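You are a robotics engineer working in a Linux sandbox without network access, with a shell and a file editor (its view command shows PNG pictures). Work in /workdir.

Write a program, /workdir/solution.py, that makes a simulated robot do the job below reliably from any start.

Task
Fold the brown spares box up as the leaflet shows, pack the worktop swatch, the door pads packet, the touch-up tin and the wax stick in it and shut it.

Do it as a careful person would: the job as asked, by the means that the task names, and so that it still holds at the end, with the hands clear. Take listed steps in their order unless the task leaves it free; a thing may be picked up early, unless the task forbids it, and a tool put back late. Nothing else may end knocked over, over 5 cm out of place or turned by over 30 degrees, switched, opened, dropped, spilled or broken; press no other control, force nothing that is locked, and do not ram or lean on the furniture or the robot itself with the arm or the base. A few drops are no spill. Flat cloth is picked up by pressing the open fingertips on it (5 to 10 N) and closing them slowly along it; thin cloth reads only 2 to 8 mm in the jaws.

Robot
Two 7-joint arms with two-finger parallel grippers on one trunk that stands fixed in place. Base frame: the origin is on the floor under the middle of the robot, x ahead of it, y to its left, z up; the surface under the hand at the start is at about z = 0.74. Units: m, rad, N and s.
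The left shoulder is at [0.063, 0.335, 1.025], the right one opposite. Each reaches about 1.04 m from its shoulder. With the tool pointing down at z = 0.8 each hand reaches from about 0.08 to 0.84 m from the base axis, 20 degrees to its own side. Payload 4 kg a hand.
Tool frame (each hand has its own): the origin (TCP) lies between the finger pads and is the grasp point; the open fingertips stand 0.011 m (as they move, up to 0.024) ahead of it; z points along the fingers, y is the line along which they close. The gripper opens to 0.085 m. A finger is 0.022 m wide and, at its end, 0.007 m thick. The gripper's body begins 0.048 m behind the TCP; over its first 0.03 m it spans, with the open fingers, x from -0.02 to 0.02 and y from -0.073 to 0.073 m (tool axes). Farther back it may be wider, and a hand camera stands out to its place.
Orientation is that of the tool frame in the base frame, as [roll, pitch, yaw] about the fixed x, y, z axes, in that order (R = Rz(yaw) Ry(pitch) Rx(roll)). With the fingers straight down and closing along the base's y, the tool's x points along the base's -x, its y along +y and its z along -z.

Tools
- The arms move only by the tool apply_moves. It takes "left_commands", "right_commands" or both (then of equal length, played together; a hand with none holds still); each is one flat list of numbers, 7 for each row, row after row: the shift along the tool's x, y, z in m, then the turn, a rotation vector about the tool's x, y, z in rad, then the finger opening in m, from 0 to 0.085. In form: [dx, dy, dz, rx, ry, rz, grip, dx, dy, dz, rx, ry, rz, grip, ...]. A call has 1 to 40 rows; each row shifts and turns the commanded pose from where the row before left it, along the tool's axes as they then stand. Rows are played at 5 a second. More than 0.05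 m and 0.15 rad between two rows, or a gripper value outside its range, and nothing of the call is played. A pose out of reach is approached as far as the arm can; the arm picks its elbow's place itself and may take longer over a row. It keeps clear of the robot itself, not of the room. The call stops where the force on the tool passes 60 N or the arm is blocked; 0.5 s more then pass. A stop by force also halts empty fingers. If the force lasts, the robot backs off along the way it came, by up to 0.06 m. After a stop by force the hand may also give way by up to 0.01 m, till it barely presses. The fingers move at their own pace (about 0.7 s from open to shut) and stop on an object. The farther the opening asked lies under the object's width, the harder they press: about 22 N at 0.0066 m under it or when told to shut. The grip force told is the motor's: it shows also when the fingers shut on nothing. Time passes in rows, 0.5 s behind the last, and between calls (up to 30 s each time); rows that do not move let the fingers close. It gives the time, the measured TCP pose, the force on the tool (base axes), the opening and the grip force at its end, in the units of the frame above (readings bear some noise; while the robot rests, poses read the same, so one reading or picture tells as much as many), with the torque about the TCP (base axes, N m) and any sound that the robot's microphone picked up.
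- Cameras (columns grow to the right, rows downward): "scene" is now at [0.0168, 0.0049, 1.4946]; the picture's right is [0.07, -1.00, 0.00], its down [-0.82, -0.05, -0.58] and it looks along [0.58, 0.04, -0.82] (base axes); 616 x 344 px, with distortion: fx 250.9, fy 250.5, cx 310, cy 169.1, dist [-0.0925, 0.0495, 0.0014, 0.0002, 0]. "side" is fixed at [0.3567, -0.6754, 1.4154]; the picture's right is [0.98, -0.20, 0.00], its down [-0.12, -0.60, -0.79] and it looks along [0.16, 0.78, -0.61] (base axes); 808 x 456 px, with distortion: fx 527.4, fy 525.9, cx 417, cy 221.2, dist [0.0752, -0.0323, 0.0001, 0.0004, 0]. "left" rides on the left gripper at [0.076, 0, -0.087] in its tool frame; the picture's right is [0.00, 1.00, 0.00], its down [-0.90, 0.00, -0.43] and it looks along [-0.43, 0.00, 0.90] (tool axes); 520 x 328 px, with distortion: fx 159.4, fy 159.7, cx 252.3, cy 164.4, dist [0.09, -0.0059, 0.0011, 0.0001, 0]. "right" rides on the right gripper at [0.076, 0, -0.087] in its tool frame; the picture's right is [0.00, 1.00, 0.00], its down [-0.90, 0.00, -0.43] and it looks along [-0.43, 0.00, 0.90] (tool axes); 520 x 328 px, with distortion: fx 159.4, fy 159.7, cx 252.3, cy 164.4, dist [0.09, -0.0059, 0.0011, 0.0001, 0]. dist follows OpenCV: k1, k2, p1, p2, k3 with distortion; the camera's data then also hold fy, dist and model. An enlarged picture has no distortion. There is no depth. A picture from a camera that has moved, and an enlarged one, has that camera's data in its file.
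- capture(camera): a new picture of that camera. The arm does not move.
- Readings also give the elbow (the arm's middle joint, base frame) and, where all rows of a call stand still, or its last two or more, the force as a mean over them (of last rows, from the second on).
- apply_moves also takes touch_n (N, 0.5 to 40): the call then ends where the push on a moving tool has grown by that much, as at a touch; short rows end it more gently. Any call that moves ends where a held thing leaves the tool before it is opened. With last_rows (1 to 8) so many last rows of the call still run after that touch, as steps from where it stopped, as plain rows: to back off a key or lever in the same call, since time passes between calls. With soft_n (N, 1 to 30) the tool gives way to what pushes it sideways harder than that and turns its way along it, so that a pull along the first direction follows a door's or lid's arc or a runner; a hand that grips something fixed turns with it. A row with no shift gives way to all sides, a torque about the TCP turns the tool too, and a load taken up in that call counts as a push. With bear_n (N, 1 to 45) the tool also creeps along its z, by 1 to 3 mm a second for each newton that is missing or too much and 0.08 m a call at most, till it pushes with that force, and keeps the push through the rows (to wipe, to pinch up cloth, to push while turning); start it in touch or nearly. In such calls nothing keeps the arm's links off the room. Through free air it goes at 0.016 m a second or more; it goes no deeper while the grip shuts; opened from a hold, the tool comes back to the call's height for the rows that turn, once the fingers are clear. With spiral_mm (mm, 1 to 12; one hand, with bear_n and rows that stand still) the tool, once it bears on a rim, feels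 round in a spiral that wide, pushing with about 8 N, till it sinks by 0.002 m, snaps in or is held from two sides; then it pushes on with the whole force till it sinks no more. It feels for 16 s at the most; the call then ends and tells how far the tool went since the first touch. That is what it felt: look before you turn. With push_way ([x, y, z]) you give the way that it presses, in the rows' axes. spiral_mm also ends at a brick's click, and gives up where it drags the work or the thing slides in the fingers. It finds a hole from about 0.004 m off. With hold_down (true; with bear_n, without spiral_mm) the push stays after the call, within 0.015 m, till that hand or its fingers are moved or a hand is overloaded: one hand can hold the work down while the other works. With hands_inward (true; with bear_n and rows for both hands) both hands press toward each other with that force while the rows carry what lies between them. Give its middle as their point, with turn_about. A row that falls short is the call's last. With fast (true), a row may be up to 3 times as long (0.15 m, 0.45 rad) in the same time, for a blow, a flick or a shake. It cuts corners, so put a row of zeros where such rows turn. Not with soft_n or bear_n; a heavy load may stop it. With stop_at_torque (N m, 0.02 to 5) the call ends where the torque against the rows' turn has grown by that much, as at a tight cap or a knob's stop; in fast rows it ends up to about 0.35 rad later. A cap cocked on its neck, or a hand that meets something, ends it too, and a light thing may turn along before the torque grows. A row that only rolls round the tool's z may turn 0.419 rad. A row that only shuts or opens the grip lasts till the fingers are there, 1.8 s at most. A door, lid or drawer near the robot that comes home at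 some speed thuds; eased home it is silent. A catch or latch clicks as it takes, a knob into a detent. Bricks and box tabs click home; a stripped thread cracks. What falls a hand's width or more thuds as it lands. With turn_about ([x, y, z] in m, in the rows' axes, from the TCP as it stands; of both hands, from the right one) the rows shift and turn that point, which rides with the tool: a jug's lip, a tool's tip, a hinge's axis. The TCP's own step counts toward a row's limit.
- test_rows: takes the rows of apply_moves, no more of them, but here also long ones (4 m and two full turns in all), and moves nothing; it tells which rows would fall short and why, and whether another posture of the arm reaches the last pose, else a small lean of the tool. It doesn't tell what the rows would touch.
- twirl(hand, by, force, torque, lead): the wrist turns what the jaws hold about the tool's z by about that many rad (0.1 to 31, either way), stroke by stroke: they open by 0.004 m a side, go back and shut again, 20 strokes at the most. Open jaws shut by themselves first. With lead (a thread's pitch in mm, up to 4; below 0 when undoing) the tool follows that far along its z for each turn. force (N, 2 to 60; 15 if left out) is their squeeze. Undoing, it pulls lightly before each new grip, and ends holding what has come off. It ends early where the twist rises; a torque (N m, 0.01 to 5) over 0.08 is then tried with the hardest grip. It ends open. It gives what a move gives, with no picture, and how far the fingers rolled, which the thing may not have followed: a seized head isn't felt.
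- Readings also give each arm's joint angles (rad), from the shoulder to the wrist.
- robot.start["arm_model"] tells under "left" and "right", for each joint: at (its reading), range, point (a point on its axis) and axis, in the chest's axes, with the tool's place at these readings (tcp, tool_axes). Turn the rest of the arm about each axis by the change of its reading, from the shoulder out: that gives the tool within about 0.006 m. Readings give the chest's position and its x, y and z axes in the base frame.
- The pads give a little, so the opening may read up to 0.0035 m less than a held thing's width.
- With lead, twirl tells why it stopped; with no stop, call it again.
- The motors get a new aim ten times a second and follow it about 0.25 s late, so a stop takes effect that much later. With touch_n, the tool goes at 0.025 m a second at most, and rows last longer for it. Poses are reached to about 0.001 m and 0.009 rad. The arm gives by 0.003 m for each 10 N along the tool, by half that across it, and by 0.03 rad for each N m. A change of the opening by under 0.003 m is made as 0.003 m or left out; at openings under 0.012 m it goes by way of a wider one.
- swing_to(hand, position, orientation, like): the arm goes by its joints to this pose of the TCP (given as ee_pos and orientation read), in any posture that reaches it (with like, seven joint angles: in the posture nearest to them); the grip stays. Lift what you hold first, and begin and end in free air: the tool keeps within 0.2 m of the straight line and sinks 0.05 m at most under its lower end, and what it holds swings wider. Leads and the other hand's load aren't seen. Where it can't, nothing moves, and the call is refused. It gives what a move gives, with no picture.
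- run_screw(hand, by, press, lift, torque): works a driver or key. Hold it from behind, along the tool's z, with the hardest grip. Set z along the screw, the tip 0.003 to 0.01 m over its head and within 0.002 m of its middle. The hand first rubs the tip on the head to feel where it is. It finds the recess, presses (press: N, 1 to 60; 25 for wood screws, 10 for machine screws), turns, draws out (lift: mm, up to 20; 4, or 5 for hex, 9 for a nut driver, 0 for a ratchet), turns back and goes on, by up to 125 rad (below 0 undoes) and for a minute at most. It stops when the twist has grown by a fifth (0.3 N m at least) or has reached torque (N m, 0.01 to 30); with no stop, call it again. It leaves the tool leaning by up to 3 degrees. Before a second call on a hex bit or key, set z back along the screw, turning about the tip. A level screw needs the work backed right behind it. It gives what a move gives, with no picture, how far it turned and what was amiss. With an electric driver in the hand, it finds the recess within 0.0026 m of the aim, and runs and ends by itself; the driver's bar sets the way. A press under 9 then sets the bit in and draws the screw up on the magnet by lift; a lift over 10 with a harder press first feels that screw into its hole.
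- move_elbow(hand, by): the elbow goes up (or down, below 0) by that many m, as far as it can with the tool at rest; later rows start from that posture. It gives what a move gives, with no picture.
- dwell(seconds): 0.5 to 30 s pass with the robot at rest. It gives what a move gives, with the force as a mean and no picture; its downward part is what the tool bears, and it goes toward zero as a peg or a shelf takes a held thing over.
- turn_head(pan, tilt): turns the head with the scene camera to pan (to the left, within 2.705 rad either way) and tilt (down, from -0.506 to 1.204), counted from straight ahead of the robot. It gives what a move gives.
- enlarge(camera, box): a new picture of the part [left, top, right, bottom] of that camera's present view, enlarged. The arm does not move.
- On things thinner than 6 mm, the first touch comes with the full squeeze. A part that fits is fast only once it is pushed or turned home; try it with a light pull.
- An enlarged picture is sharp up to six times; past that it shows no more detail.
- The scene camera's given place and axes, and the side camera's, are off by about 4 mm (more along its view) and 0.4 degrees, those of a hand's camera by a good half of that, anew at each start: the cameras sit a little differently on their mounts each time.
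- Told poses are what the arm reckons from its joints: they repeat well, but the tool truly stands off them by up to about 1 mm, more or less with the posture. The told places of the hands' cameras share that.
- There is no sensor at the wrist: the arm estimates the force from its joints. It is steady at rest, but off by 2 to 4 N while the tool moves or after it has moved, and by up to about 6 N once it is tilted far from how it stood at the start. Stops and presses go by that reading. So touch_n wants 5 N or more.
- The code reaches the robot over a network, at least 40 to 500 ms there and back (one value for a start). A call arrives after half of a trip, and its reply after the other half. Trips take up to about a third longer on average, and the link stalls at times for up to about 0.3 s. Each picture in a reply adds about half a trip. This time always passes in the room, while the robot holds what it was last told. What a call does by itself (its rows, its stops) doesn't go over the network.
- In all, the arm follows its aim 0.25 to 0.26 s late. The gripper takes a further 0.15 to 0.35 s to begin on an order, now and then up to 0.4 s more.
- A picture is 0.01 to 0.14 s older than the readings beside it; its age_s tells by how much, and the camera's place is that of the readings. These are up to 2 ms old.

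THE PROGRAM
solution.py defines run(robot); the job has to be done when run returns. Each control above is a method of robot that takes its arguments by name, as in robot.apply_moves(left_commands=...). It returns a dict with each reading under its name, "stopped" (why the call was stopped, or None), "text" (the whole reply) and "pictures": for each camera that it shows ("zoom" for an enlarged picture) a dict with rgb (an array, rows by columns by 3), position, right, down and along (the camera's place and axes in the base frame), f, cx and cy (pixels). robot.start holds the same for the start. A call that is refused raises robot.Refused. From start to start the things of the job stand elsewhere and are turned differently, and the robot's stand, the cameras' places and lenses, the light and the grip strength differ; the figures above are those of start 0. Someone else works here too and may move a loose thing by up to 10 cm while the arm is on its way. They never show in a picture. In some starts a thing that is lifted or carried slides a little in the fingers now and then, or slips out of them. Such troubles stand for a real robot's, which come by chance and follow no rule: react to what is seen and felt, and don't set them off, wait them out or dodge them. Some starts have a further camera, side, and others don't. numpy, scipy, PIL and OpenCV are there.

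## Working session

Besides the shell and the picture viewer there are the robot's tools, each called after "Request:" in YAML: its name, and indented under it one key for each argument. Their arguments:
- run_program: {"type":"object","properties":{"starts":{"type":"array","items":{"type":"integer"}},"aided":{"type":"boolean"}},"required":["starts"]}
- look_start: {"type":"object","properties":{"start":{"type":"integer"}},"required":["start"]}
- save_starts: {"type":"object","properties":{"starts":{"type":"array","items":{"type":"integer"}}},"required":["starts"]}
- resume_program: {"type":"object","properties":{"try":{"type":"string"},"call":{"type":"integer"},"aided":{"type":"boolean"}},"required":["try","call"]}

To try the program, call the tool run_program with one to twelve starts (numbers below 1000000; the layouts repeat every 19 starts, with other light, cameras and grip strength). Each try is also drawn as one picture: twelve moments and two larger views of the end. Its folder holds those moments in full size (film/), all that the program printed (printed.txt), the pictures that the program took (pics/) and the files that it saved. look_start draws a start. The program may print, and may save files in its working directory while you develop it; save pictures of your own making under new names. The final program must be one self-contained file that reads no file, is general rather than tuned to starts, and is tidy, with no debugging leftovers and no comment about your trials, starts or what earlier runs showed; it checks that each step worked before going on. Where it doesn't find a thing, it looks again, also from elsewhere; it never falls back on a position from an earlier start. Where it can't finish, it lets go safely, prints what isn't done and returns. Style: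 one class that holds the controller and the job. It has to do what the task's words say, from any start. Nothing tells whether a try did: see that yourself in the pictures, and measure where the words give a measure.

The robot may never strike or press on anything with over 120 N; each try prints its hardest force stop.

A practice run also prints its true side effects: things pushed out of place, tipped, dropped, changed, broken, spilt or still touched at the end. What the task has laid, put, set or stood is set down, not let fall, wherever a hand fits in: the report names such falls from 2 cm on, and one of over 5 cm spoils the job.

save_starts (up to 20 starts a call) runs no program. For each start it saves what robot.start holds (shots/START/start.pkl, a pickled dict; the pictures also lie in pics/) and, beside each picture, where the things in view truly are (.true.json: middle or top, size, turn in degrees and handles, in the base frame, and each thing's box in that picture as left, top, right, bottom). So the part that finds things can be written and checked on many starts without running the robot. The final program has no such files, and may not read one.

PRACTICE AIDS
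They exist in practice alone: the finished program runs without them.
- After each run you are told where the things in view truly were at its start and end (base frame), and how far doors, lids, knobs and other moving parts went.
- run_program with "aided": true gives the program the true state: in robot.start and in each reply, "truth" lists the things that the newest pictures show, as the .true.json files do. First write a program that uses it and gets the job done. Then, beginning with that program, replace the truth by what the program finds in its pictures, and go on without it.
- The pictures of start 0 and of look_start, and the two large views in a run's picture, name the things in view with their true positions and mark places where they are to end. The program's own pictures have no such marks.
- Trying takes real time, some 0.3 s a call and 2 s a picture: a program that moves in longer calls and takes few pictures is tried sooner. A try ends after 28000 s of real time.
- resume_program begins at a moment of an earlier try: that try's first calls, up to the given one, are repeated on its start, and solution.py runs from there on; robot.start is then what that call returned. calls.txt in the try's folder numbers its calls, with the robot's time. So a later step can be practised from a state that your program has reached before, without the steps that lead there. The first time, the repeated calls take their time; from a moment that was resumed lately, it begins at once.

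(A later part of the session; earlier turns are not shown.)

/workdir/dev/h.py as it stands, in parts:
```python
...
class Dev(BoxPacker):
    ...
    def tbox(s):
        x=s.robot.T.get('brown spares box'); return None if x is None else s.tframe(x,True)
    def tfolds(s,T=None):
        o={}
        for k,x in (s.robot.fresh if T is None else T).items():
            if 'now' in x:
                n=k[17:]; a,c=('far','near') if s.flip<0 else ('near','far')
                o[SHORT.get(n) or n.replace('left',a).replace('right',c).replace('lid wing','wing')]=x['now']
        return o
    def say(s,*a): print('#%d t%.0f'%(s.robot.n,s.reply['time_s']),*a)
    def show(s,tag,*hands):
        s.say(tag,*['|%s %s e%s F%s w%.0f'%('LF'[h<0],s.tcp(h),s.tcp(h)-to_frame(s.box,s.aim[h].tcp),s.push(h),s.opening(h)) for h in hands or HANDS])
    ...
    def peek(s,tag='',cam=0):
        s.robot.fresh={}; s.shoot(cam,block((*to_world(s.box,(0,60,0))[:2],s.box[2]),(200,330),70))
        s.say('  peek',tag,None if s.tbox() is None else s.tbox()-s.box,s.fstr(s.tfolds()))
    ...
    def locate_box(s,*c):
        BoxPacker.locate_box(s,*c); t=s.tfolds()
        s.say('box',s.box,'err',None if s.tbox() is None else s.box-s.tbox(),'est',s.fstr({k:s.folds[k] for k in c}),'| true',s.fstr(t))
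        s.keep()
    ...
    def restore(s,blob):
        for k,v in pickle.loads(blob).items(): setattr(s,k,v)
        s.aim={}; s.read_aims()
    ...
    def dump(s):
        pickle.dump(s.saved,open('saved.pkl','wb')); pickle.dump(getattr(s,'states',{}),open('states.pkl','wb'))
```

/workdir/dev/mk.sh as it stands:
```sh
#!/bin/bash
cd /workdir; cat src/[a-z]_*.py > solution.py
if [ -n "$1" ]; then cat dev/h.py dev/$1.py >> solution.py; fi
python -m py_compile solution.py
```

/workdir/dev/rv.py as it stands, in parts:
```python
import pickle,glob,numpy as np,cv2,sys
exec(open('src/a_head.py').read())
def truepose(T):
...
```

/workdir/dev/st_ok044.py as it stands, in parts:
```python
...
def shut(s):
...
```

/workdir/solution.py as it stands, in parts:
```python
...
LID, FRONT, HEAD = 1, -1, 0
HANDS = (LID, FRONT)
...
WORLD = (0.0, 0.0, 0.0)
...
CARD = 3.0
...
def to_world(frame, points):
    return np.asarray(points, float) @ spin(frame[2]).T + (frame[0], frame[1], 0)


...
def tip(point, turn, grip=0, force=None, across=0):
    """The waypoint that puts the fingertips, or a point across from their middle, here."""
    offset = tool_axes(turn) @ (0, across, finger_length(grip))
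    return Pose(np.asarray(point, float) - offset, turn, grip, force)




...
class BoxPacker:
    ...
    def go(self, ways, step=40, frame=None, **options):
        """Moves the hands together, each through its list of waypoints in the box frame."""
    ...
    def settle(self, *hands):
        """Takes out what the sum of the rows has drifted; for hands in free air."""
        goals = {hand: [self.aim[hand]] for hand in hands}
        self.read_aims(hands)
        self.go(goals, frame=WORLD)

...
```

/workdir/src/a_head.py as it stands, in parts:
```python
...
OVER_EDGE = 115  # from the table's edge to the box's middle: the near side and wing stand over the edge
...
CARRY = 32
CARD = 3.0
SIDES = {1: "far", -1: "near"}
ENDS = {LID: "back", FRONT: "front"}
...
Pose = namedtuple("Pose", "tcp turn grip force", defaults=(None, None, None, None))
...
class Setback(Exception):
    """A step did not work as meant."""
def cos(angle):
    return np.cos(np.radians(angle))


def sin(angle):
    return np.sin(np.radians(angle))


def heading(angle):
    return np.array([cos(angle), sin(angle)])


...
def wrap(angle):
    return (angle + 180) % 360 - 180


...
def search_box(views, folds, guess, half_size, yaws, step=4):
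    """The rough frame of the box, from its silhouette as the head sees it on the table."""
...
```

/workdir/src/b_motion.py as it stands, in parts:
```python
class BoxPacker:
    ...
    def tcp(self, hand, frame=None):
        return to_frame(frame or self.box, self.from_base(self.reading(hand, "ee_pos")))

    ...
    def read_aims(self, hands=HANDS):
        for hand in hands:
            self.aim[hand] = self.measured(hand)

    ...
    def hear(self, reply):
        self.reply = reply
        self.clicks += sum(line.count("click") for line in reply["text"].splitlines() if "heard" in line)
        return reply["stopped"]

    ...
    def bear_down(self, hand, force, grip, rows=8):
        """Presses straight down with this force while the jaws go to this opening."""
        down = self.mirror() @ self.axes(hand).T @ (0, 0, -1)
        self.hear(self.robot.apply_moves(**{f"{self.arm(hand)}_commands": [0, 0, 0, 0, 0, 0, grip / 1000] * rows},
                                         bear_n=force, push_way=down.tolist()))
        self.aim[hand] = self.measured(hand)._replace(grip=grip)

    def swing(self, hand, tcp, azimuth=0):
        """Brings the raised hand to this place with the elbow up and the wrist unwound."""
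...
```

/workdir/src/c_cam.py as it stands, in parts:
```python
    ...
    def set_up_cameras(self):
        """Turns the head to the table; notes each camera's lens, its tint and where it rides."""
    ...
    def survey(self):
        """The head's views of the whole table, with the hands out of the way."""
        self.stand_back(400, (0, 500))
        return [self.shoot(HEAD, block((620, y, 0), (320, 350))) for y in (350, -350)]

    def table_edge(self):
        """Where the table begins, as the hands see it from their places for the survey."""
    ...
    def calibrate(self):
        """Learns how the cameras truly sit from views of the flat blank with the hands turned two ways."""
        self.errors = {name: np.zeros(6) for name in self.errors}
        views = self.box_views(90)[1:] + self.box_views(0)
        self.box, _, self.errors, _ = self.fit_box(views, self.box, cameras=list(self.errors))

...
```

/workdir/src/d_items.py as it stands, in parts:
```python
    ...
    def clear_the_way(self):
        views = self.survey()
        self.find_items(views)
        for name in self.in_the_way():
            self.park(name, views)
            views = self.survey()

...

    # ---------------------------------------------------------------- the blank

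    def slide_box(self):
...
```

Request:
run_program:
  starts: [1900,1907]
  aided: true

```text
start 1900: the program ran to its end; ended at 144 s after 104 calls; force stops 0; side effects: none; picture: runs/049_start1900/film.png
truly, at the start (base frame, m): brown spares box middle [0.621, -0.084, 0.741], turned 4.0 degrees; worktop swatch middle [0.398, 0.33, 0.75], turned 101.0 degrees; brown spares box inside top [0.62, -0.082, 0.743], turned 4.0 degrees; door pads packet middle [0.408, -0.028, 0.75], turned -81.0 degrees; touch-up tin middle [0.495, 0.364, 0.753], turned -145.0 degrees; wax stick middle [0.777, 0.34, 0.749], turned -5.0 degrees; brown spares box left side middle [0.502, -0.092, 0.741], turned to 0.0 degrees (shut 90.0, open 0.0); brown spares box left back ear middle [0.494, 0.021, 0.741], turned to 0.0 degrees (shut 90.0, open 0.0); brown spares box left front ear middle [0.509, -0.204, 0.741], turned to -0.0 degrees (shut 90.0, open 0.0); brown spares box lid flap middle [0.598, 0.243, 0.741], turned to 0.0 degrees (shut 90.0, open 0.0); brown spares box left lid wing middle [0.497, 0.135, 0.741], turned to 0.0 degrees (shut 90.0, open 0.0); brown spares box back wall middle [0.613, 0.03, 0.741], turned to -0.0 degrees (shut 90.0, open 0.0); brown spares box front wall middle [0.628, -0.198, 0.741], turned to -0.0 degrees (shut 90.0, open 0.0); brown spares box wall top middle [0.63, -0.228, 0.741], turned to -0.0 degrees (shut 90.0, open 0.0); brown spares box lid middle [0.605, 0.139, 0.741], turned to 0.0 degrees (shut 90.0, open 0.0); brown spares box inner wall middle [0.632, -0.259, 0.741], turned to -0.0 degrees (shut 90.0, open 0.0)
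truly, at the end (base frame, m): brown spares box middle [0.471, -0.06, 0.742], turned 1.0 degrees; worktop swatch middle [0.411, 0.412, 0.75], turned 101.0 degrees; brown spares box inside top [0.471, -0.058, 0.743], turned 1.0 degrees; door pads packet middle [0.591, 0.401, 0.75], turned -81.0 degrees; touch-up tin middle [0.495, 0.364, 0.753], turned -145.0 degrees; wax stick middle [0.777, 0.34, 0.749], turned -5.0 degrees; brown spares box lid flap middle [0.464, 0.268, 0.742], turned to 0.0 degrees (shut 90.0, open 0.0); brown spares box inner wall middle [0.476, -0.236, 0.742], turned to 0.0 degrees (shut 90.0, open 0.0); brown spares box wall top middle [0.475, -0.205, 0.742], turned to 0.0 degrees (shut 90.0, open 0.0); brown spares box left front ear middle [0.355, -0.175, 0.742], turned to 0.0 degrees (shut 90.0, open 0.0); brown spares box front wall middle [0.474, -0.174, 0.742], turned to 0.0 degrees (shut 90.0, open 0.0); brown spares box left lid wing middle [0.358, 0.164, 0.742], turned to 0.0 degrees (shut 90.0, open 0.0); brown spares box lid middle [0.466, 0.163, 0.741], turned to -0.0 degrees (shut 90.0, open 0.0); brown spares box right lid wing middle [0.575, 0.169, 0.742], turned to 0.1 degrees (shut 90.0, open 0.0); brown spares box right front ear middle [0.593, -0.17, 0.742], turned to 0.0 degrees (shut 90.0, open 0.0)
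truly, parts that move: brown spares box left side turns from 90 (shut) to 0 (open) degrees: 0 at the start, 0 to 0 on the way, 0 at the end; brown spares box left back ear turns from 90 (shut) to 0 (open) degrees: 0 at the start, 0 to 0 on the way, 0 at the end; brown spares box left front ear turns from 90 (shut) to 0 (open) degrees: -0 at the start, -0 to -0 on the way, 0 at the end; brown spares box lid flap turns from 90 (shut) to 0 (open) degrees: 0 at the start, 0 to 0 on the way, 0 at the end; brown spares box left lid wing turns from 90 (shut) to 0 (open) degrees: 0 at the start, 0 to 0 on the way, 0 at the end; brown spares box back wall turns from 90 (shut) to 0 (open) degrees: -0 at the start, -0 to -0 on the way, -0 at the end; brown spares box front wall turns from 90 (shut) to 0 (open) degrees: -0 at the start, -0 to -0 on the way, 0 at the end; brown spares box wall top turns from 90 (shut) to 0 (open) degrees: -0 at the start, -0 to -0 on the way, 0 at the end
#13 t18 station [467. -60.   0.] [624. -80.   5.] [621. -84.   4.]
#18 t23 items touc [496.8 369.   34. ][1.8 5. ] work [399.2 334.6 101. ][1.2 4.6] wax  [777.2 345.8  -6. ][0.2 5.8] door [410.4 -21.8  99. ][2.4 6.2]
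#60 t89 box [623.  -82.4   3.9] err [ 2.   1.6 -0.1] est  | true 
#63 t99 slid |L [  0.3 235.8  26.7] e[ 4.6 -0.4  6.5] F[-2.4  0.  -9.2] w0 |F [  2.5 -30.6  26.8] e[6.8 0.4 7.1] F[ -3.9   0.1 -13.9] w0
#69 t104 box [492.1 -64.4   2. ] err [ 0.1 -0.4 -1. ] est  | true 
#72 t111 slid |L [  0.5 234.9  26.6] e[ 4.8 -1.5  6.5] F[-3.   1.2 -8.7] w0 |F [  1.4 -31.2  26.8] e[ 5.7 -0.2  7.1] F[-5.6 -0.6 -9.5] w0
#78 t115 box [475.9 -60.7   1.5] err [ 1.9 -0.7 -0.5] est  | true 
#81 t122 slid |L [ -0.2 235.9  26.5] e[ 3.9 -0.5  6.3] F[ -1.2   0.7 -10.3] w0 |F [  2.6 -31.7  26.5] e[ 6.9 -0.5  6.8] F[ -4.6  -0.3 -15.1] w0
#93 t134 {'scene': array([ 6.3,  4.1, -0.9, -0.1,  0. , -0.1]), 'left': array([-0.1,  1.4,  2.3,  0. ,  0.1,  0.1]), 'right': array([-0.3,  0.3,  1.3, -0.1, -0. ,  0.3])}
#99 t138 box [472.1 -60.4   1.4] err [ 1.1 -0.4  0.4] est  | true 
#104 t144 items touc [495.2 363.   34. ][ 0.2 -1. ] work [410.4 411.2 101. ][-0.6 -0.8] wax  [777.4 340.6  -4. ][0.4 0.6] door [592.  401.4  99. ][1.  0.4]

start 1907: the program ran to its end; ended at 155 s after 128 calls; force stops 0; side effects: none; picture: runs/049_start1907/film.png
truly, at the start (base frame, m): brown spares box middle [0.552, 0.017, 0.741], turned 154.0 degrees; worktop swatch middle [0.72, 0.349, 0.75], turned -79.0 degrees; brown spares box inside top [0.551, 0.015, 0.743], turned 154.0 degrees; door pads packet middle [0.598, -0.31, 0.75], turned 44.0 degrees; touch-up tin middle [0.514, 0.268, 0.753], turned 5.0 degrees; wax stick middle [0.789, 0.141, 0.749], turned 139.0 degrees; brown spares box back wall middle [0.501, -0.085, 0.741], turned to -0.0 degrees (shut 90.0, open 0.0); brown spares box left back ear middle [0.609, -0.137, 0.741], turned to 0.0 degrees (shut 90.0, open 0.0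); brown spares box lid middle [0.453, -0.183, 0.741], turned to -0.0 degrees (shut 90.0, open 0.0); brown spares box left lid wing middle [0.548, -0.234, 0.741], turned to 0.0 degrees (shut 90.0, open 0.0); brown spares box left side middle [0.659, -0.036, 0.741], turned to -0.0 degrees (shut 90.0, open 0.0); brown spares box right back ear middle [0.396, -0.031, 0.741], turned to 0.0 degrees (shut 90.0, open 0.0); brown spares box right lid wing middle [0.354, -0.138, 0.741], turned to 0.0 degrees (shut 90.0, open 0.0); brown spares box lid flap middle [0.406, -0.276, 0.741], turned to 0.0 degrees (shut 90.0, open 0.0); brown spares box right side middle [0.446, 0.07, 0.741], turned to -0.0 degrees (shut 90.0, open 0.0); brown spares box right front ear middle [0.496, 0.171, 0.741], turned to -0.0 degrees (shut 90.0, open 0.0)
truly, at the end (base frame, m): brown spares box middle [0.535, 0.057, 0.742], turned 177.0 degrees; worktop swatch middle [0.709, 0.385, 0.75], turned -80.0 degrees; brown spares box inside top [0.535, 0.056, 0.743], turned 177.0 degrees; door pads packet middle [0.601, -0.4, 0.75], turned 44.0 degrees; touch-up tin middle [0.514, 0.38, 0.753], turned 5.0 degrees; wax stick middle [0.789, 0.141, 0.749], turned 139.0 degrees; brown spares box lid flap middle [0.516, -0.27, 0.742], turned to 0.0 degrees (shut 90.0, open 0.0); brown spares box inner wall middle [0.545, 0.233, 0.742], turned to -0.0 degrees (shut 90.0, open 0.0); brown spares box right front ear middle [0.423, 0.176, 0.742], turned to 0.0 degrees (shut 90.0, open 0.0); brown spares box wall top middle [0.543, 0.202, 0.742], turned to -0.0 degrees (shut 90.0, open 0.0); brown spares box right lid wing middle [0.414, -0.163, 0.742], turned to 0.1 degrees (shut 90.0, open 0.0); brown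 spares box lid middle [0.522, -0.166, 0.741], turned to 0.0 degrees (shut 90.0, open 0.0); brown spares box front wall middle [0.541, 0.171, 0.742], turned to 0.0 degrees (shut 90.0, open 0.0)
truly, parts that move: brown spares box back wall turns from 90 (shut) to 0 (open) degrees: -0 at the start, -0 to -0 on the way, -0 at the end; brown spares box left back ear turns from 90 (shut) to 0 (open) degrees: 0 at the start, 0 to 0 on the way, 0 at the end; brown spares box lid turns from 90 (shut) to 0 (open) degrees: -0 at the start, -0 to -0 on the way, 0 at the end; brown spares box left lid wing turns from 90 (shut) to 0 (open) degrees: 0 at the start, 0 to 0.1 on the way, 0.1 at the end; brown spares box left side turns from 90 (shut) to 0 (open) degrees: -0 at the start, -0 to -0 on the way, 0 at the end; brown spares box right back ear turns from 90 (shut) to 0 (open) degrees: 0 at the start, 0 to 0 on the way, 0 at the end; brown spares box right lid wing turns from 90 (shut) to 0 (open) degrees: 0 at the start, 0 to 0.1 on the way, 0.1 at the end; brown spares box lid flap turns from 90 (shut) to 0 (open) degrees: 0 at the start, 0 to 0 on the way, 0 at the end
#13 t18 station [521. -60.   0.] [544. -24.  25.] [552. -17.  26.]
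#18 t21 items wax  [ 776.6 -144.8   41. ][-12.4  -3.8] door [591.2 306.2 315. ][-6.8 -3.8] work [ 706.8 -351.8   79. ][-13.2  -2.8] touc [ 504.2 -270.    -6. ][-9.8 -2. ]
#84 t103 box [545.4 -20.7  25.9] err [-6.6 -3.7 -0.1] est  | true 
#87 t110 slid |L [ 10.8 235.7  27.4] e[-1.9  0.4  6.9] F[  7.6  -4.5 -14.8] w0 |F [  0.6 -29.7  26.7] e[4.5 3.2 7.9] F[ -3.8  -5.7 -10.2] w0
#93 t116 box [532.4 -54.6   8.9] err [-8.6 -2.6 -0.1] est  | true 
#96 t122 slid |L [ -2.5 235.5  27.5] e[-2.2 -0.1  6.9] F[  8.2  -1.3 -14.6] w0 |F [  1.8 -30.1  26.2] e[6.3 1.9 7.4] F[ -6.9  -2.2 -11.6] w0
#102 t127 box [527.8 -58.9   4.1] err [-8.2 -2.9 -0.9] est  | true 
#105 t134 slid |L [ -2.9 235.8  27.3] e[-2.6  0.   6.7] F[  7.7  -3.5 -15.3] w0 |F [  0.8 -31.1  26.3] e[5.4 0.5 7.5] F[ -6.8  -0.8 -11.3] w0
#117 t146 {'scene': array([-0.4, -9.7,  5.8,  0. , -0.2, -0.2]), 'left': array([-1.5,  1.9,  0.8,  0.4,  0.1,  0.1]), 'right': array([ 0.1, -0.5,  3.9, -0. , -0.3,  0.1])}
#123 t150 box [536.6 -57.8   3.2] err [ 1.6 -0.8  0.2] est  | true 
#128 t155 items wax  [ 788.6 -140.4   41. ][-0.4  0.6] door [604.  399.2 315. ][ 3.  -0.8] work [ 709. -384.   79.][0. 1.] touc [ 516.2 -380.2   -6. ][ 2.2 -0.2]
```

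```bash
cd /workdir; cat > dev/rs.sh <<'E'
#!/bin/bash
# rs.sh RUN CALL exp : build solution.py with the state saved at that call
cd /workdir; dev/mk.sh $3
python - $1 $2 <<'P'
import pickle,sys,base64
S=pickle.load(open('runs/%s/states.pkl'%sys.argv[1],'rb')); n=int(sys.argv[2]); k=max(k for k in S if k<=n)
print('state of call',k,'of',sorted(S))
open('solution.py','a').write('\nimport base64\nSTATE=base64.b64decode(%r)\nCALL0=%d\n'%(base64.b64encode(S[k]),n))
P
E
chmod +x dev/rs.sh
cat >> dev/h.py <<'E'
def resumed(robot):
    s=Dev(robot); s.restore(STATE); s.robot.n=CALL0; return s
def guarded(s,f):
    try: f(s)
    except Exception: print(traceback.format_exc()[-900:])
    s.dump()
E
cat > dev/x3.py <<'E'
Dev.rough_folds=lambda s,v,c:{}
def slide(self,goal,N,step,w,turn):
        spots={FRONT:np.array([0,-30,CARD]),LID:np.array([0,235,CARD])}
        self.go({hand: [tip(spot + (0, 0, 100), turn,w), tip(spot + (0, 0, 8), turn,w)] for hand, spot in spots.items()})
        self.settle(*HANDS)
        ways = {}
        for hand, spot in spots.items():
            way = to_world(goal, spot) - to_world(self.box, spot)
            drag = 0.35*N * way / max(3, np.linalg.norm(way))
            ways[hand] = [tip(to_world(frame, spot), (frame[2]+turn[0], *turn[1:]), w, (*drag[:2] * (index > 0), -N))
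                          for index, frame in enumerate(np.linspace(self.box, goal, 5))]
        self.go({h:w[:1] for h,w in ways.items()}, 5, WORLD)
        self.go({h:w[1:] for h,w in ways.items()}, step, WORLD)
        b0=self.box; self.box = goal; self.show('slid'); self.locate_box(); print('   ',N,step,w,turn,'asked',goal-b0,'got',self.box-b0)
def job(s):
    for i,a in enumerate(((12,8,0,(0,0,0)),(12,20,0,(0,0,0)),(6,8,0,(0,0,0)),(22,8,0,(0,0,0)),(12,8,50,(0,0,0)),(12,8,0,(0,15,0)),(12,3,0,(0,0,0)))):
        slide(s,np.array([580 if i%2==0 else 500,-60,0.]),*a)
def run(robot): guarded(resumed(robot),job)
E
dev/rs.sh 049_start1907 123 x3
```

```text
state of call 123 of [84, 93, 102, 123]
```

Request:
resume_program:
  try: "runs/049_start1907"
  call: 123
  aided: true

```text
start 1907: the program ran to its end; ended at 241 s after 71 calls; force stops 0; side effects: none; picture: runs/050_start1907/film.png
truly, at the start (base frame, m): brown spares box middle [0.552, 0.017, 0.741], turned 154.0 degrees; worktop swatch middle [0.72, 0.349, 0.75], turned -79.0 degrees; brown spares box inside top [0.551, 0.015, 0.743], turned 154.0 degrees; door pads packet middle [0.598, -0.31, 0.75], turned 44.0 degrees; touch-up tin middle [0.514, 0.268, 0.753], turned 5.0 degrees; wax stick middle [0.789, 0.141, 0.749], turned 139.0 degrees; brown spares box back wall middle [0.501, -0.085, 0.741], turned to -0.0 degrees (shut 90.0, open 0.0); brown spares box left back ear middle [0.609, -0.137, 0.741], turned to 0.0 degrees (shut 90.0, open 0.0); brown spares box lid middle [0.453, -0.183, 0.741], turned to -0.0 degrees (shut 90.0, open 0.0); brown spares box left lid wing middle [0.548, -0.234, 0.741], turned to 0.0 degrees (shut 90.0, open 0.0); brown spares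 box left side middle [0.659, -0.036, 0.741], turned to -0.0 degrees (shut 90.0, open 0.0); brown spares box right back ear middle [0.396, -0.031, 0.741], turned to 0.0 degrees (shut 90.0, open 0.0); brown spares box right lid wing middle [0.354, -0.138, 0.741], turned to 0.0 degrees (shut 90.0, open 0.0); brown spares box lid flap middle [0.406, -0.276, 0.741], turned to 0.0 degrees (shut 90.0, open 0.0); brown spares box right side middle [0.446, 0.07, 0.741], turned to -0.0 degrees (shut 90.0, open 0.0); brown spares box right front ear middle [0.496, 0.171, 0.741], turned to -0.0 degrees (shut 90.0, open 0.0)
truly, at the end (base frame, m): brown spares box middle [0.57, 0.059, 0.742], turned -180.0 degrees; worktop swatch middle [0.709, 0.385, 0.75], turned -80.0 degrees; brown spares box inside top [0.57, 0.057, 0.743], turned -180.0 degrees; door pads packet middle [0.601, -0.4, 0.75], turned 44.0 degrees; touch-up tin middle [0.514, 0.38, 0.753], turned 5.0 degrees; wax stick middle [0.789, 0.141, 0.749], turned 139.0 degrees; brown spares box lid flap middle [0.572, -0.269, 0.742], turned to 0.0 degrees (shut 90.0, open 0.0); brown spares box inner wall middle [0.569, 0.234, 0.742], turned to -0.0 degrees (shut 90.0, open 0.0); brown spares box wall top middle [0.569, 0.204, 0.742], turned to 0.0 degrees (shut 90.0, open 0.0); brown spares box front wall middle [0.57, 0.173, 0.742], turned to 0.0 degrees (shut 90.0, open 0.0); brown spares box lid middle [0.572, -0.165, 0.741], turned to 0.0 degrees (shut 90.0, open 0.0); brown spares box right lid wing middle [0.463, -0.169, 0.742], turned to 0.1 degrees (shut 90.0, open 0.0); brown spares box right front ear middle [0.451, 0.171, 0.742], turned to 0.0 degrees (shut 90.0, open 0.0); brown spares box left lid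 wing middle [0.68, -0.168, 0.742], turned to 0.1 degrees (shut 90.0, open 0.0); brown spares box left front ear middle [0.689, 0.172, 0.742], turned to 0.0 degrees (shut 90.0, open 0.0); brown spares box back wall middle [0.571, -0.056, 0.742], turned to -0.0 degrees (shut 90.0, open 0.0)
truly, parts that move: brown spares box back wall turns from 90 (shut) to 0 (open) degrees: -0 at the start, -0 to -0 on the way, -0 at the end; brown spares box left back ear turns from 90 (shut) to 0 (open) degrees: 0 at the start, 0 to 0 on the way, 0 at the end; brown spares box lid turns from 90 (shut) to 0 (open) degrees: -0 at the start, -0 to -0 on the way, 0 at the end; brown spares box left lid wing turns from 90 (shut) to 0 (open) degrees: 0 at the start, 0 to 0.1 on the way, 0.1 at the end; brown spares box left side turns from 90 (shut) to 0 (open) degrees: -0 at the start, -0 to -0 on the way, 0 at the end; brown spares box right back ear turns from 90 (shut) to 0 (open) degrees: 0 at the start, 0 to 0 on the way, 0 at the end; brown spares box right lid wing turns from 90 (shut) to 0 (open) degrees: 0 at the start, 0 to 0.1 on the way, 0.1 at the end; brown spares box lid flap turns from 90 (shut) to 0 (open) degrees: 0 at the start, 0 to 0 on the way, 0 at the end
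#127 t157 slid |L [ -0.6 233.4  27.2] e[-0.8 -2.4  7. ] F[  5.6  -1.2 -15.3] w0 |F [ -0.6 -30.   26.5] e[-0.8  1.5  6.8] F[ 5.5 -1.2 -9.8] w0
#133 t161 box [576.6 -59.5   0.9] err [ 1.6 -0.5 -0.1] est  | true 
    12 8 0 (0, 0, 0) asked [43.4 -2.2 -3.2] got [40.  -1.7 -2.3]
#137 t168 slid |L [ -1.2 235.7  27.2] e[ 4.2 -0.1  7.7] F[ -3.7  -3.7 -11.7] w0 |F [  0.  -31.2  26.2] e[5.4 0.1 7.3] F[ -7.4  -0.2 -12.8] w0
#143 t172 box [511.  -60.1   0.8] err [ 2.  -0.1 -0.2] est  | true 
    12 20 0 (0, 0, 0) asked [-76.6  -0.5  -0.9] got [-65.6  -0.6  -0.1]
#147 t180 slid |L [ -0.7 234.6  27.4] e[-0.8 -0.8  3.8] F[ 2.7  1.  -8. ] w0 |F [ -0.7 -29.   26.2] e[-0.8  1.7  2.8] F[ 4.5 -0.6 -6. ] w0
#153 t184 box [568.7 -59.7  -0.7] err [ 1.7 -0.7  0.3] est  | true 
    6 8 0 (0, 0, 0) asked [69.   0.1 -0.8] got [57.7  0.4 -1.6]
#157 t193 slid |L [ -0.1 236.   27.2] e[ 9.8 -0.6 14. ] F[-10.4  -2.7 -22.2] w0 |F [  0.9 -30.7  26.4] e[10.8  1.8 14.2] F[-10.    1.8 -22.8] w0
#163 t198 box [512.6 -60.    0.3] err [ 2.6 -0.   0.3] est  | true 
    22 8 0 (0, 0, 0) asked [-68.7  -0.3   0.7] got [-56.1  -0.3   1. ]
#167 t207 slid |L [ -0.2 234.4  23.7] e[-0.4 -1.5  6.7] F[  5.4  -1.8 -12.5] w51 |F [ -0.5 -28.1  22.6] e[-0.7  3.2  6.1] F[  5.7  -0.1 -13. ] w52
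#174 t213 box [574.2 -59.5  -0.1] err [ 2.2 -0.5 -0.1] est  | true 
    12 8 50 (0, 0, 0) asked [67.4  0.  -0.3] got [61.6  0.6 -0.4]
#178 t221 slid |L [  9.  235.6  28.9] e[ 8.2 -0.2 10.4] F[ -6.7  -0.7 -17.5] w0 |F [  8.5 -30.5  27.8] e[7.7 0.8 9.8] F[ -8.   -0.5 -17.1] w0
#184 t225 box [513.7 -59.9   0.6] err [ 1.7  0.1 -0.4] est  | true 
    12 8 0 (0, 15, 0) asked [-74.2  -0.5   0.1] got [-60.5  -0.4   0.7]
#188 t236 slid |L [  1.4 235.6  27.4] e[ 1.2 -0.3  7.2] F[  3.8   0.8 -11.2] w0 |F [ -1.  -29.3  26.3] e[-1.2  2.   6.6] F[  5.6  -2.3 -11.5] w0
#194 t240 box [572.6 -59.2  -0.4] err [ 2.6 -0.2 -0.4] est  | true 
    12 3 0 (0, 0, 0) asked [66.3 -0.1 -0.6] got [58.9  0.7 -1. ]
```

```bash
cd /workdir; python - <<'E'
s=open('src/d_items.py').read()
a=s.index('\n    # ---------------------------------------------------------------- the blank')
open('src/d_items.py','w').write(s[:a])
s=open('src/a_head.py').read()
s+='''

def wall_point(front, inner, out):
    """(y, z) on the inner wall's outer face, this far out from its crease. The front wall is
    raised by front; inner is the bend of the two creases above it together."""
    def along(angle):
        return heading(180 - angle)
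    top = front + np.clip(inner - 12, inner / 2, 90)
    return (-86.6, 1.5) + 55 * along(front) + 6.7 * along(top) + out * along(front + inner) + 1.5 * along(front + inner - 90)
'''
open('src/a_head.py','w').write(s)
E
cat > src/e_fold.py <<'E'

    # ---------------------------------------------------------------- folding

    def slide_box(self):
        """Draws the blank to its station under two pressing hands; it lags, so they go a little past."""
        goal, spots, ways = self.station + 0.15 * (self.station - self.box), {}, {}
        for hand, y in ((FRONT, -30), (LID, 235)):
            short = self.station[0] - OVER_EDGE + 50 - to_world(self.box, (0, y, 0))[0]
            spots[hand] = spot = np.array([np.clip(short, 0, 60), y, CARD])
            way = to_world(goal, spot) - to_world(self.box, spot)
            drag = 5 * way[:2] / max(3, np.linalg.norm(way))
            ways[hand] = [tip(to_world(frame, spot), (frame[2], 0, 0), 50, (*drag * (index > 0), -12))
                          for index, frame in enumerate(np.linspace(self.box, goal, 5))]
        self.go({hand: [tip(spot + (0, 0, z), (0, 0, 0), 50) for z in (100, 8)] for hand, spot in spots.items()})
        self.settle(*HANDS)
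        self.go(ways, 8, WORLD)
        self.box = self.station

    def hold(self, hand, x, y, brace=(0, 0), grip=50, lean=20):
        """Presses the open fingertips on the flat card, braced against the other hand's push."""
        turn, z = (90 * hand, 0, hand * lean), CARD + 11 * sin(lean)
        self.go({hand: [tip((x, y, 110), turn, grip), tip((x, y, z + 5), turn, grip)]})
        self.settle(hand)
        self.go({hand: [tip((x, y, z), turn, grip, push) for push in (None, (0, 0, -12), (*brace, -38))]}, 5)

    def break_crease(self, hand, finger, length, lap):
        """Pushes on a flat panel's edge and takes it up far enough that it stays clear of the table."""
        edge = length + FINGER_HALF
        self.go({hand: [finger(edge + 14, 110), finger(edge + 14, 8)]})
        self.settle(hand)
        self.go({hand: [finger(edge + 10, 1 - lap), finger(edge, 1 - lap), finger(edge, 1 - lap, 3),
                        finger(edge, -lap, 5, -5), finger(edge, -lap, 22, -3)]}, 2.5)
        self.go({hand: [finger(length * cos(angle) + FINGER_HALF, length * sin(angle) - lap,
                               push * cos(angle), min(3, angle / 4) - push * sin(angle) / 2)
                        for angle, push in zip(range(4, 37, 4), (22, 22, 22, 21, 19, 17, 15, 14, 13))]}, 5)
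        slipped = np.linalg.norm((self.tcp(hand) - finger(length * cos(36) + FINGER_HALF, 0).tcp)[:2]) > 8
        self.go({hand: [finger(length * cos(24) + FINGER_HALF, length * sin(24) - lap, 7),
                        finger(edge, 12), finger(edge + 12, 10)]}, 3)
        if slipped:
            raise Setback("the fingers slipped off the card's edge")

    def bend(self, hand, name, crease, way, length, over):
        """Bends a panel about its crease to this angle, with the narrow face of the shut fingers."""
        way = np.array(way)
        azimuth = 90 * hand if way[1] else -180 * hand if way[0] > 0 else 0

        def finger(out, z, push=0, lift=0, lean=0):
            return tip((*crease + way * out, z), (azimuth, *way * lean), 0, (*-push * way, lift))

        def follow(angle, force=4):
            if angle <= 85:
                return finger(length * cos(angle) + 1.5 * sin(angle) + FINGER_HALF,
                              max(0, 1.5 + length * sin(angle) - 1.5 * cos(angle) - 9), min(12, force / sin(angle)))
            lean = np.clip((angle - 90) * 0.45, 0, 20)
            out, z = ((length - 9 - np.clip((angle - 90) / 9, 0, 5)) * heading(angle)
                      + (1.5 + FINGER_HALF * abs(sin(angle + lean))) * heading(angle - 90))
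            force *= 1 + np.clip((angle - 130) / 30, 0, 1)
            return finger(out, z + 1.5, force * sin(angle), force * cos(angle), lean)

        if self.folds.get(name, 0) < 12:
            self.break_crease(hand, finger, length, 5 if way[0] < 0 else 0)
        if way[0]:
            crease = np.add(crease, (0, 35 * hand))
        if self.folds.get(name, 0) >= 12:
            self.go({hand: [finger(length + 23, 110)]})
        self.go({hand: [finger(length + 23, 6)]}, 15)
        self.go({hand: [follow(10, 0), *map(follow, np.linspace(10, over, int(over / 5)))]}, 5)
        return finger, follow

    def overbend(self, hand, name, crease, way, length, over):
        """Bends a panel past its place, so that it springs back to it, and lets it go slowly."""
        finger, follow = self.bend(hand, name, crease, way, length, over)
        self.hear(self.robot.dwell(seconds=3))
        clear = 70 if over < 100 else 45
        self.go({hand: [follow(angle, 0) for angle in np.arange(over, min(70, over - 55), -10)]
                 + [finger(clear, 45), finger(clear, 100)]}, 10)

    def fold_side(self, side):
        self.hold(LID, -20 * side, 45, (8 * side, 0))
        self.overbend(FRONT, f"{SIDES[side]} side", (91.6 * side, -10), (side, 0), 55, 152)

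    def fold_ear(self, side, end):
        """The hand at that end sweeps the ear in, while the other grips its side upright."""
        def on_side(inward, y, up):
            return side * (91.6 + up * cos(84) - inward * sin(84)), y, 1.5 + up * sin(84) + inward * cos(84)

        def sweep(angle, up=27):
            point = on_side(42 * sin(angle) - 14.5 * cos(angle), end * (83.3 + 42 * cos(angle) + 14.5 * sin(angle)), up)
            return tip(point, (90 * end, 6 * side, 10 * end))

        def steady(y, up, grip):
            return tip(on_side(0, -end * y, up), (-90 * end, 6 * side, -15 * end), grip)

        self.go({-end: [steady(62, 100, 45)], end: [sweep(-35, 100)]})
        self.go({-end: [steady(50, 28, 45)], end: [sweep(-35)]}, 25)
        self.go({-end: [steady(50, 28, 0)] * 4})
        self.go({end: list(map(sweep, np.linspace(-20, 158, 17)))}, 10)
        self.go({end: [*map(sweep, range(143, 50, -15)), sweep(55, 85)]}, 15)
        self.go({-end: [Pose(grip=40)] * 3 + [steady(62, 85, 45)]}, 20)

    def fold_front(self):
        """Stands the inner wall up, rolls the front wall up behind it and turns it down inside."""
        def narrow(front, inner, azimuth=-90):
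            y, z = wall_point(front, inner, 44)
            return tip((0, y - FINGER_HALF, z), (azimuth, 0, 0), 0, (0, 4 * sin(front + inner), 4 * cos(front + inner)))

        def inner_finger(point, grip, lean, offset=0, force=None):
            return tip((0, *point), (0, 0, -lean), grip, force, -grip / 2 - offset)

        def straddle(inner, out, lean, gap):
            point = wall_point(90, inner, out) - (0, 3)
            return inner_finger(point, (point[0] + 88.1 + gap) / cos(lean), lean)

        self.hold(LID, 0, 40, (0, -8), 70, 15)
        self.bend(FRONT, "inner", (0, -146), (0, -1), 55.2, 80)
        self.go({FRONT: [narrow(front, 80) for front in range(5, 90, 5)] + [narrow(88, 82)]}, 5)
        self.go({FRONT: [narrow(88, 82, 0)]}, 5)
        self.go({FRONT: [inner_finger(wall_point(90, 84, 43), grip, -6, 6.5, (0, 0, -4)) for grip in range(0, 61, 4)]}, 5)
        self.go({FRONT: [straddle(*place) for place in (
            (88, 39, 4, 12), (94, 40, 12, 7), (102, 41, 18, 2), (112, 42, 18, 0), (120, 42, 16, 0), (128, 42, 13, 0),
            (135, 42, 10, 0), (143, 43, 8, 0), (150, 44, 5, 0), (158, 46, 2, 0))] + [tip((0, -77, 7), (0, 0, 0), 24)]}, 5)
        self.latch()

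    def latch(self):
        """With the wall between its fingers, the hand presses the wall's top down till the tabs click."""
        def over_wall(y, z, grip):
            return tip((25, y, z), (0, -46, 0), grip)

        self.go({FRONT: [over_wall(-80, 23, 24)]}, 8)
        self.go({FRONT: [over_wall(-83.3, 20, 24)] + [over_wall(-83.3, 20, 13)] * 4}, 4)
        self.clicks = 0
        for force, grip in ((38, 13), (38, 0), *((45, 0), (45, 13)) * 3):
            self.bear_down(FRONT, force, grip)
            if self.clicks > 1:
                break
        self.bear_down(FRONT, 40, 14, 10)
        self.go({FRONT: [over_wall(-83.3, 20, 14)]}, 6)
        self.go({FRONT: [over_wall(-83.3, 22, 60)] * 3 + [over_wall(-83.3, 90, 60)]}, 15)

    def fold_wing(self, side):
        self.hold(FRONT, 0, 164, (8 * side, 0))
        self.overbend(LID, f"{SIDES[side]} wing", (87 * side, 218), (side, 0), 47.5, 163)

    def fold_flap(self):
        """The flap is left half bent: tucked in, it then presses on the front wall and keeps the lid shut."""
        self.hold(FRONT, 0, 164, (0, 8))
        self.overbend(LID, "flap", (0, 304.7), (0, 1), 47.3, 88)

    def raise_back(self):
        """Swings the back wall and the lid up together by the flap, pulling them straight."""
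        def by_flap(angle, grip=0, pull=0):
            lean = 30 - 0.8 * angle
            point = (86.6, 1.5) + 218.1 * heading(angle) + 14 * heading(90 - lean)
            return tip((0, *point), (0, 0, lean), grip, (0, *pull * (heading(angle) + 0.4 * heading(angle + 90))))

        self.hold(FRONT, 0, -10, lean=25)
        self.go({LID: [tip((0, 350, 90), (0, 0, 25), 40), tip((0, 345, 70), (0, 0, 30), 40), by_flap(0, 40)]}, 25)
        self.settle(LID)
        self.go({LID: [by_flap(0)] * 5})
        self.go({LID: [by_flap(angle, 0, 3) for angle in (3, 7, 12, 18, 24, 30, 38, 45, 52, 60, 68, 75)]}, 12)
        self.hear(self.robot.dwell(seconds=3))
        self.go({LID: list(map(by_flap, np.linspace(75, 32, 6)))}, 15)
        loose = by_flap(32, 45)
        self.go({LID: [loose] * 4 + [loose._replace(tcp=loose.tcp + (0, 5, 70))]}, 15)
E
sed -i 's/^CARD = 3.0/CARD = 3.0\nFINGER_HALF = 11/' src/a_head.py
cat >> dev/h.py <<'E'
def truefolds(s,v,c):
    t=s.tfolds(s.robot.T); s.folds.update(t); return {k:t.get(k,0) for k in c}
def begin(s):
    for h in sorted(HANDS,key=lambda h:-h*s.aim[h].tcp[1]): s.swing(h,np.array([400,h*500,235.]))
    s.set_up_cameras()
    s.box=search_box(s.survey(),{},np.array([560.,0]),(200,300),range(0,360,5),8)
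    if cos(s.box[2])<0: s.flip=-1; s.box=np.array([s.box[0],-s.box[1],180-s.box[2]]); s.aim={}; s.read_aims()
    s.box[2]=wrap(s.box[2])
    s.station=np.array([s.table_edge()+OVER_EDGE,-60,0]); s.say('station',s.station,s.box,s.tbox())
    s.clear_the_way()
    for i in range(4):
        s.locate_box()
        if (abs(s.box-s.station)<(8,15,2)).all(): break
        s.slide_box()
    s.calibrate(); s.locate_box()
def step(s,f,a,*c):
    s.say('==',f,a)
    try: getattr(s,f)(*a)
    except Setback as e: s.say('SETBACK',e)
    s.locate_box(*c)
def foldall(s):
    for side,n in SIDES.items(): step(s,'fold_side',(side,),n+' side')
    for side,n in SIDES.items():
        for end,m in ENDS.items(): step(s,'fold_ear',(side,end),n+' side',f'{n} {m} ear')
    step(s,'fold_front',(),'front')
    for side,n in SIDES.items(): step(s,'fold_wing',(side,),n+' wing')
    step(s,'fold_flap',(),'flap')
    step(s,'raise_back',(),'back','lid','flap')
E
cat > dev/x4.py <<'E'
Dev.rough_folds=truefolds
def job(s):
    for i in range(4):
        if (abs(s.box-s.station)<(8,15,2)).all(): break
        s.slide_box(); s.locate_box()
    foldall(s)
def run(robot): guarded(resumed(robot),job)
E
dev/rs.sh 049_start1907 123 x4
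```

```text
state of call 123 of [84, 93, 102, 123]
```

Request:
resume_program:
  try: "runs/049_start1907"
  call: 123
  aided: true

```text
start 1907: the program ran to its end; ended at 614 s after 201 calls; force stops 0; side effects: none; picture: runs/051_start1907/film.png
truly, at the start (base frame, m): brown spares box middle [0.552, 0.017, 0.741], turned 154.0 degrees; worktop swatch middle [0.72, 0.349, 0.75], turned -79.0 degrees; brown spares box inside top [0.551, 0.015, 0.743], turned 154.0 degrees; door pads packet middle [0.598, -0.31, 0.75], turned 44.0 degrees; touch-up tin middle [0.514, 0.268, 0.753], turned 5.0 degrees; wax stick middle [0.789, 0.141, 0.749], turned 139.0 degrees; brown spares box back wall middle [0.501, -0.085, 0.741], turned to -0.0 degrees (shut 90.0, open 0.0); brown spares box left back ear middle [0.609, -0.137, 0.741], turned to 0.0 degrees (shut 90.0, open 0.0); brown spares box lid middle [0.453, -0.183, 0.741], turned to -0.0 degrees (shut 90.0, open 0.0); brown spares box left lid wing middle [0.548, -0.234, 0.741], turned to 0.0 degrees (shut 90.0, open 0.0); brown spares box left side middle [0.659, -0.036, 0.741], turned to -0.0 degrees (shut 90.0, open 0.0); brown spares box right back ear middle [0.396, -0.031, 0.741], turned to 0.0 degrees (shut 90.0, open 0.0); brown spares box right lid wing middle [0.354, -0.138, 0.741], turned to 0.0 degrees (shut 90.0, open 0.0); brown spares box lid flap middle [0.406, -0.276, 0.741], turned to 0.0 degrees (shut 90.0, open 0.0); brown spares box right side middle [0.446, 0.07, 0.741], turned to -0.0 degrees (shut 90.0, open 0.0); brown spares box right front ear middle [0.496, 0.171, 0.741], turned to -0.0 degrees (shut 90.0, open 0.0)
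truly, at the end (base frame, m): brown spares box middle [0.541, 0.063, 0.741], turned 179.0 degrees; worktop swatch middle [0.709, 0.385, 0.75], turned -80.0 degrees; brown spares box inside top [0.541, 0.061, 0.743], turned 179.0 degrees; door pads packet middle [0.601, -0.4, 0.75], turned 44.0 degrees; touch-up tin middle [0.514, 0.38, 0.753], turned 5.0 degrees; wax stick middle [0.789, 0.141, 0.749], turned 139.0 degrees; brown spares box lid flap middle [0.535, -0.223, 0.863], turned to 50.5 degrees (shut 90.0, open 0.0); brown spares box right lid wing middle [0.451, -0.137, 0.825], turned to 93.9 degrees (shut 90.0, open 0.0); brown spares box lid middle [0.537, -0.145, 0.804], turned to -0.5 degrees (shut 90.0, open 0.0); brown spares box wall top middle [0.543, 0.146, 0.797], turned to 85.9 degrees (shut 90.0, open 0.0); brown spares box front wall middle [0.543, 0.15, 0.769], turned to 89.5 degrees (shut 90.0, open 0.0); brown spares box right front ear middle [0.481, 0.148, 0.77], turned to 89.6 degrees (shut 90.0, open 0.0); brown spares box left lid wing middle [0.645, -0.151, 0.806], turned to 1.0 degrees (shut 90.0, open 0.0); brown spares box inner wall middle [0.543, 0.143, 0.77], turned to 93.4 degrees (shut 90.0, open 0.0); brown spares box right side middle [0.449, 0.065, 0.769], turned to 88.9 degrees (shut 90.0, open 0.0); brown spares box left front ear middle [0.663, 0.173, 0.742], turned to -0.0 degrees (shut 90.0, open 0.0)
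truly, parts that move: brown spares box back wall turns from 90 (shut) to 0 (open) degrees: -0 at the start, -0.1 to 70.6 on the way, 27.5 at the end; brown spares box left back ear turns from 90 (shut) to 0 (open) degrees: 0 at the start, 0 to 0.7 on the way, 0.6 at the end; brown spares box lid turns from 90 (shut) to 0 (open) degrees: -0 at the start, -0.5 to 6.5 on the way, -0.5 at the end; brown spares box left lid wing turns from 90 (shut) to 0 (open) degrees: 0 at the start, 0 to 1 on the way, 1 at the end; brown spares box left side turns from 90 (shut) to 0 (open) degrees: -0 at the start, -0 to 0.7 on the way, 0.7 at the end; brown spares box right back ear turns from 90 (shut) to 0 (open) degrees: 0 at the start, -28.7 to 161 on the way, 82.7 at the end; brown spares box right lid wing turns from 90 (shut) to 0 (open) degrees: 0 at the start, 0 to 164 on the way, 93.9 at the end; brown spares box lid flap turns from 90 (shut) to 0 (open) degrees: 0 at the start, 0 to 91.6 on the way, 50.5 at the end
#133 t162 box [528.8 -59.4   1.9] err [ 1.8 -0.4 -0.1] est  | true 
#133 t162 == fold_side (1,)
#152 t216 box [526.3 -60.7   0.4] err [ 2.3 -0.7  0.4] est  | true 
#152 t216 == fold_side (-1,)
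#171 t264 box [530.5 -61.1   1.6] err [ 1.5 -0.1 -0.4] est ns=83 | true nbe=-12 nfe=-12 ns=83
#171 t264 == fold_ear (1, 1)
#183 t286 box [530.6 -61.1   1.6] err [ 1.6 -0.1 -0.4] est  | true nbe=-12 nfe=-12 ns=83
#183 t286 == fold_ear (1, -1)
#195 t307 box [530.5 -61.1   1.6] err [ 1.5 -0.1 -0.4] est  | true nfe=-12 ns=83
#195 t307 == fold_ear (-1, 1)
#207 t329 box [533.4 -63.4   0.5] err [ 2.4 -0.4 -0.5] est nbe=83 ns=83 | true nbe=82 nfe=-12 ns=84
#207 t329 == fold_ear (-1, -1)
#219 t351 box [535.1 -62.1   1.4] err [ 2.1 -0.1  0.4] est nfe=84 ns=85 | true nbe=82 nfe=81 ns=84
#219 t351 == fold_front ()
   !240 heard: click, click
#249 t426 box [539.7 -65.3   1.7] err [ 1.7 -0.3 -0.3] est front=90 | true front=90 inner=93 nbe=82 nfe=90 ns=89 top=86
#249 t426 == fold_wing (1,)
#269 t482 box [541.5 -64.2   2.8] err [ 1.5 -0.2 -0.2] est  | true front=90 inner=93 nbe=82 nfe=90 ns=89 top=86
#269 t482 == fold_wing (-1,)
#288 t529 box [541.9 -63.5   1.5] err [ 1.9 -0.5 -0.5] est nw=94 | true front=90 inner=93 nbe=82 nfe=90 ns=89 nw=94 top=86
#288 t529 == fold_flap ()
#307 t575 box [543.8 -63.2   1.3] err [ 1.8 -0.2  0.3] est flap=51 | true flap=50 front=90 inner=93 nbe=82 nfe=90 ns=89 nw=94 top=86
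#307 t575 == raise_back ()
#324 t613 box [543.2 -63.4   1.1] err [ 2.2 -0.4  0.1] est back=27 flap=50 | true back=28 flap=50 front=90 inner=93 nbe=83 nfe=90 ns=89 nw=94 top=86
```

```bash
cd /workdir; cat >> dev/h.py <<'E'
def trace(s,hands=(),peek=None):
    """print after every waypoint"""
    g=s.go
    def go(ways,step=40,frame=None,**o):
        if step>5: r=g(ways,step,frame,**o); s.show('go',*hands); return r
        for i in range(max(map(len,ways.values()))):
            r=g({h:[w[min(i,len(w)-1)]] for h,w in ways.items()},step,frame,**o); s.show(' %d'%i,*hands)
            if peek is not None: s.peek('',peek)
        return r
    s.go=go
    return g
E
cat > dev/x5.py <<'E'
Dev.rough_folds=truefolds
def job(s):
    s.hold(LID,-20,45,(8,0)); s.show('hold')
    def finger(out,z,push=0,lift=0,lean=0): return tip((91.6+out,-10,z),(180,lean,0),0,(-push,0,lift))
    trace(s,(FRONT,))
    s.break_crease(FRONT,finger,55,0); s.peek()
def run(robot): guarded(resumed(robot),job)
E
dev/rs.sh 051_start1907 133 x5; sed -n 130,136p runs/051_start1907/calls.txt
```

```text
state of call 133 of [133, 152, 171, 183, 195, 207, 219, 249, 269, 288, 307, 324]
130 162.4 s apply_moves
131 162.6 s enlarge
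132 162.7 s enlarge
133 162.8 s enlarge
134 167.3 s apply_moves
135 168.2 s apply_moves
136 170.7 s apply_moves
```

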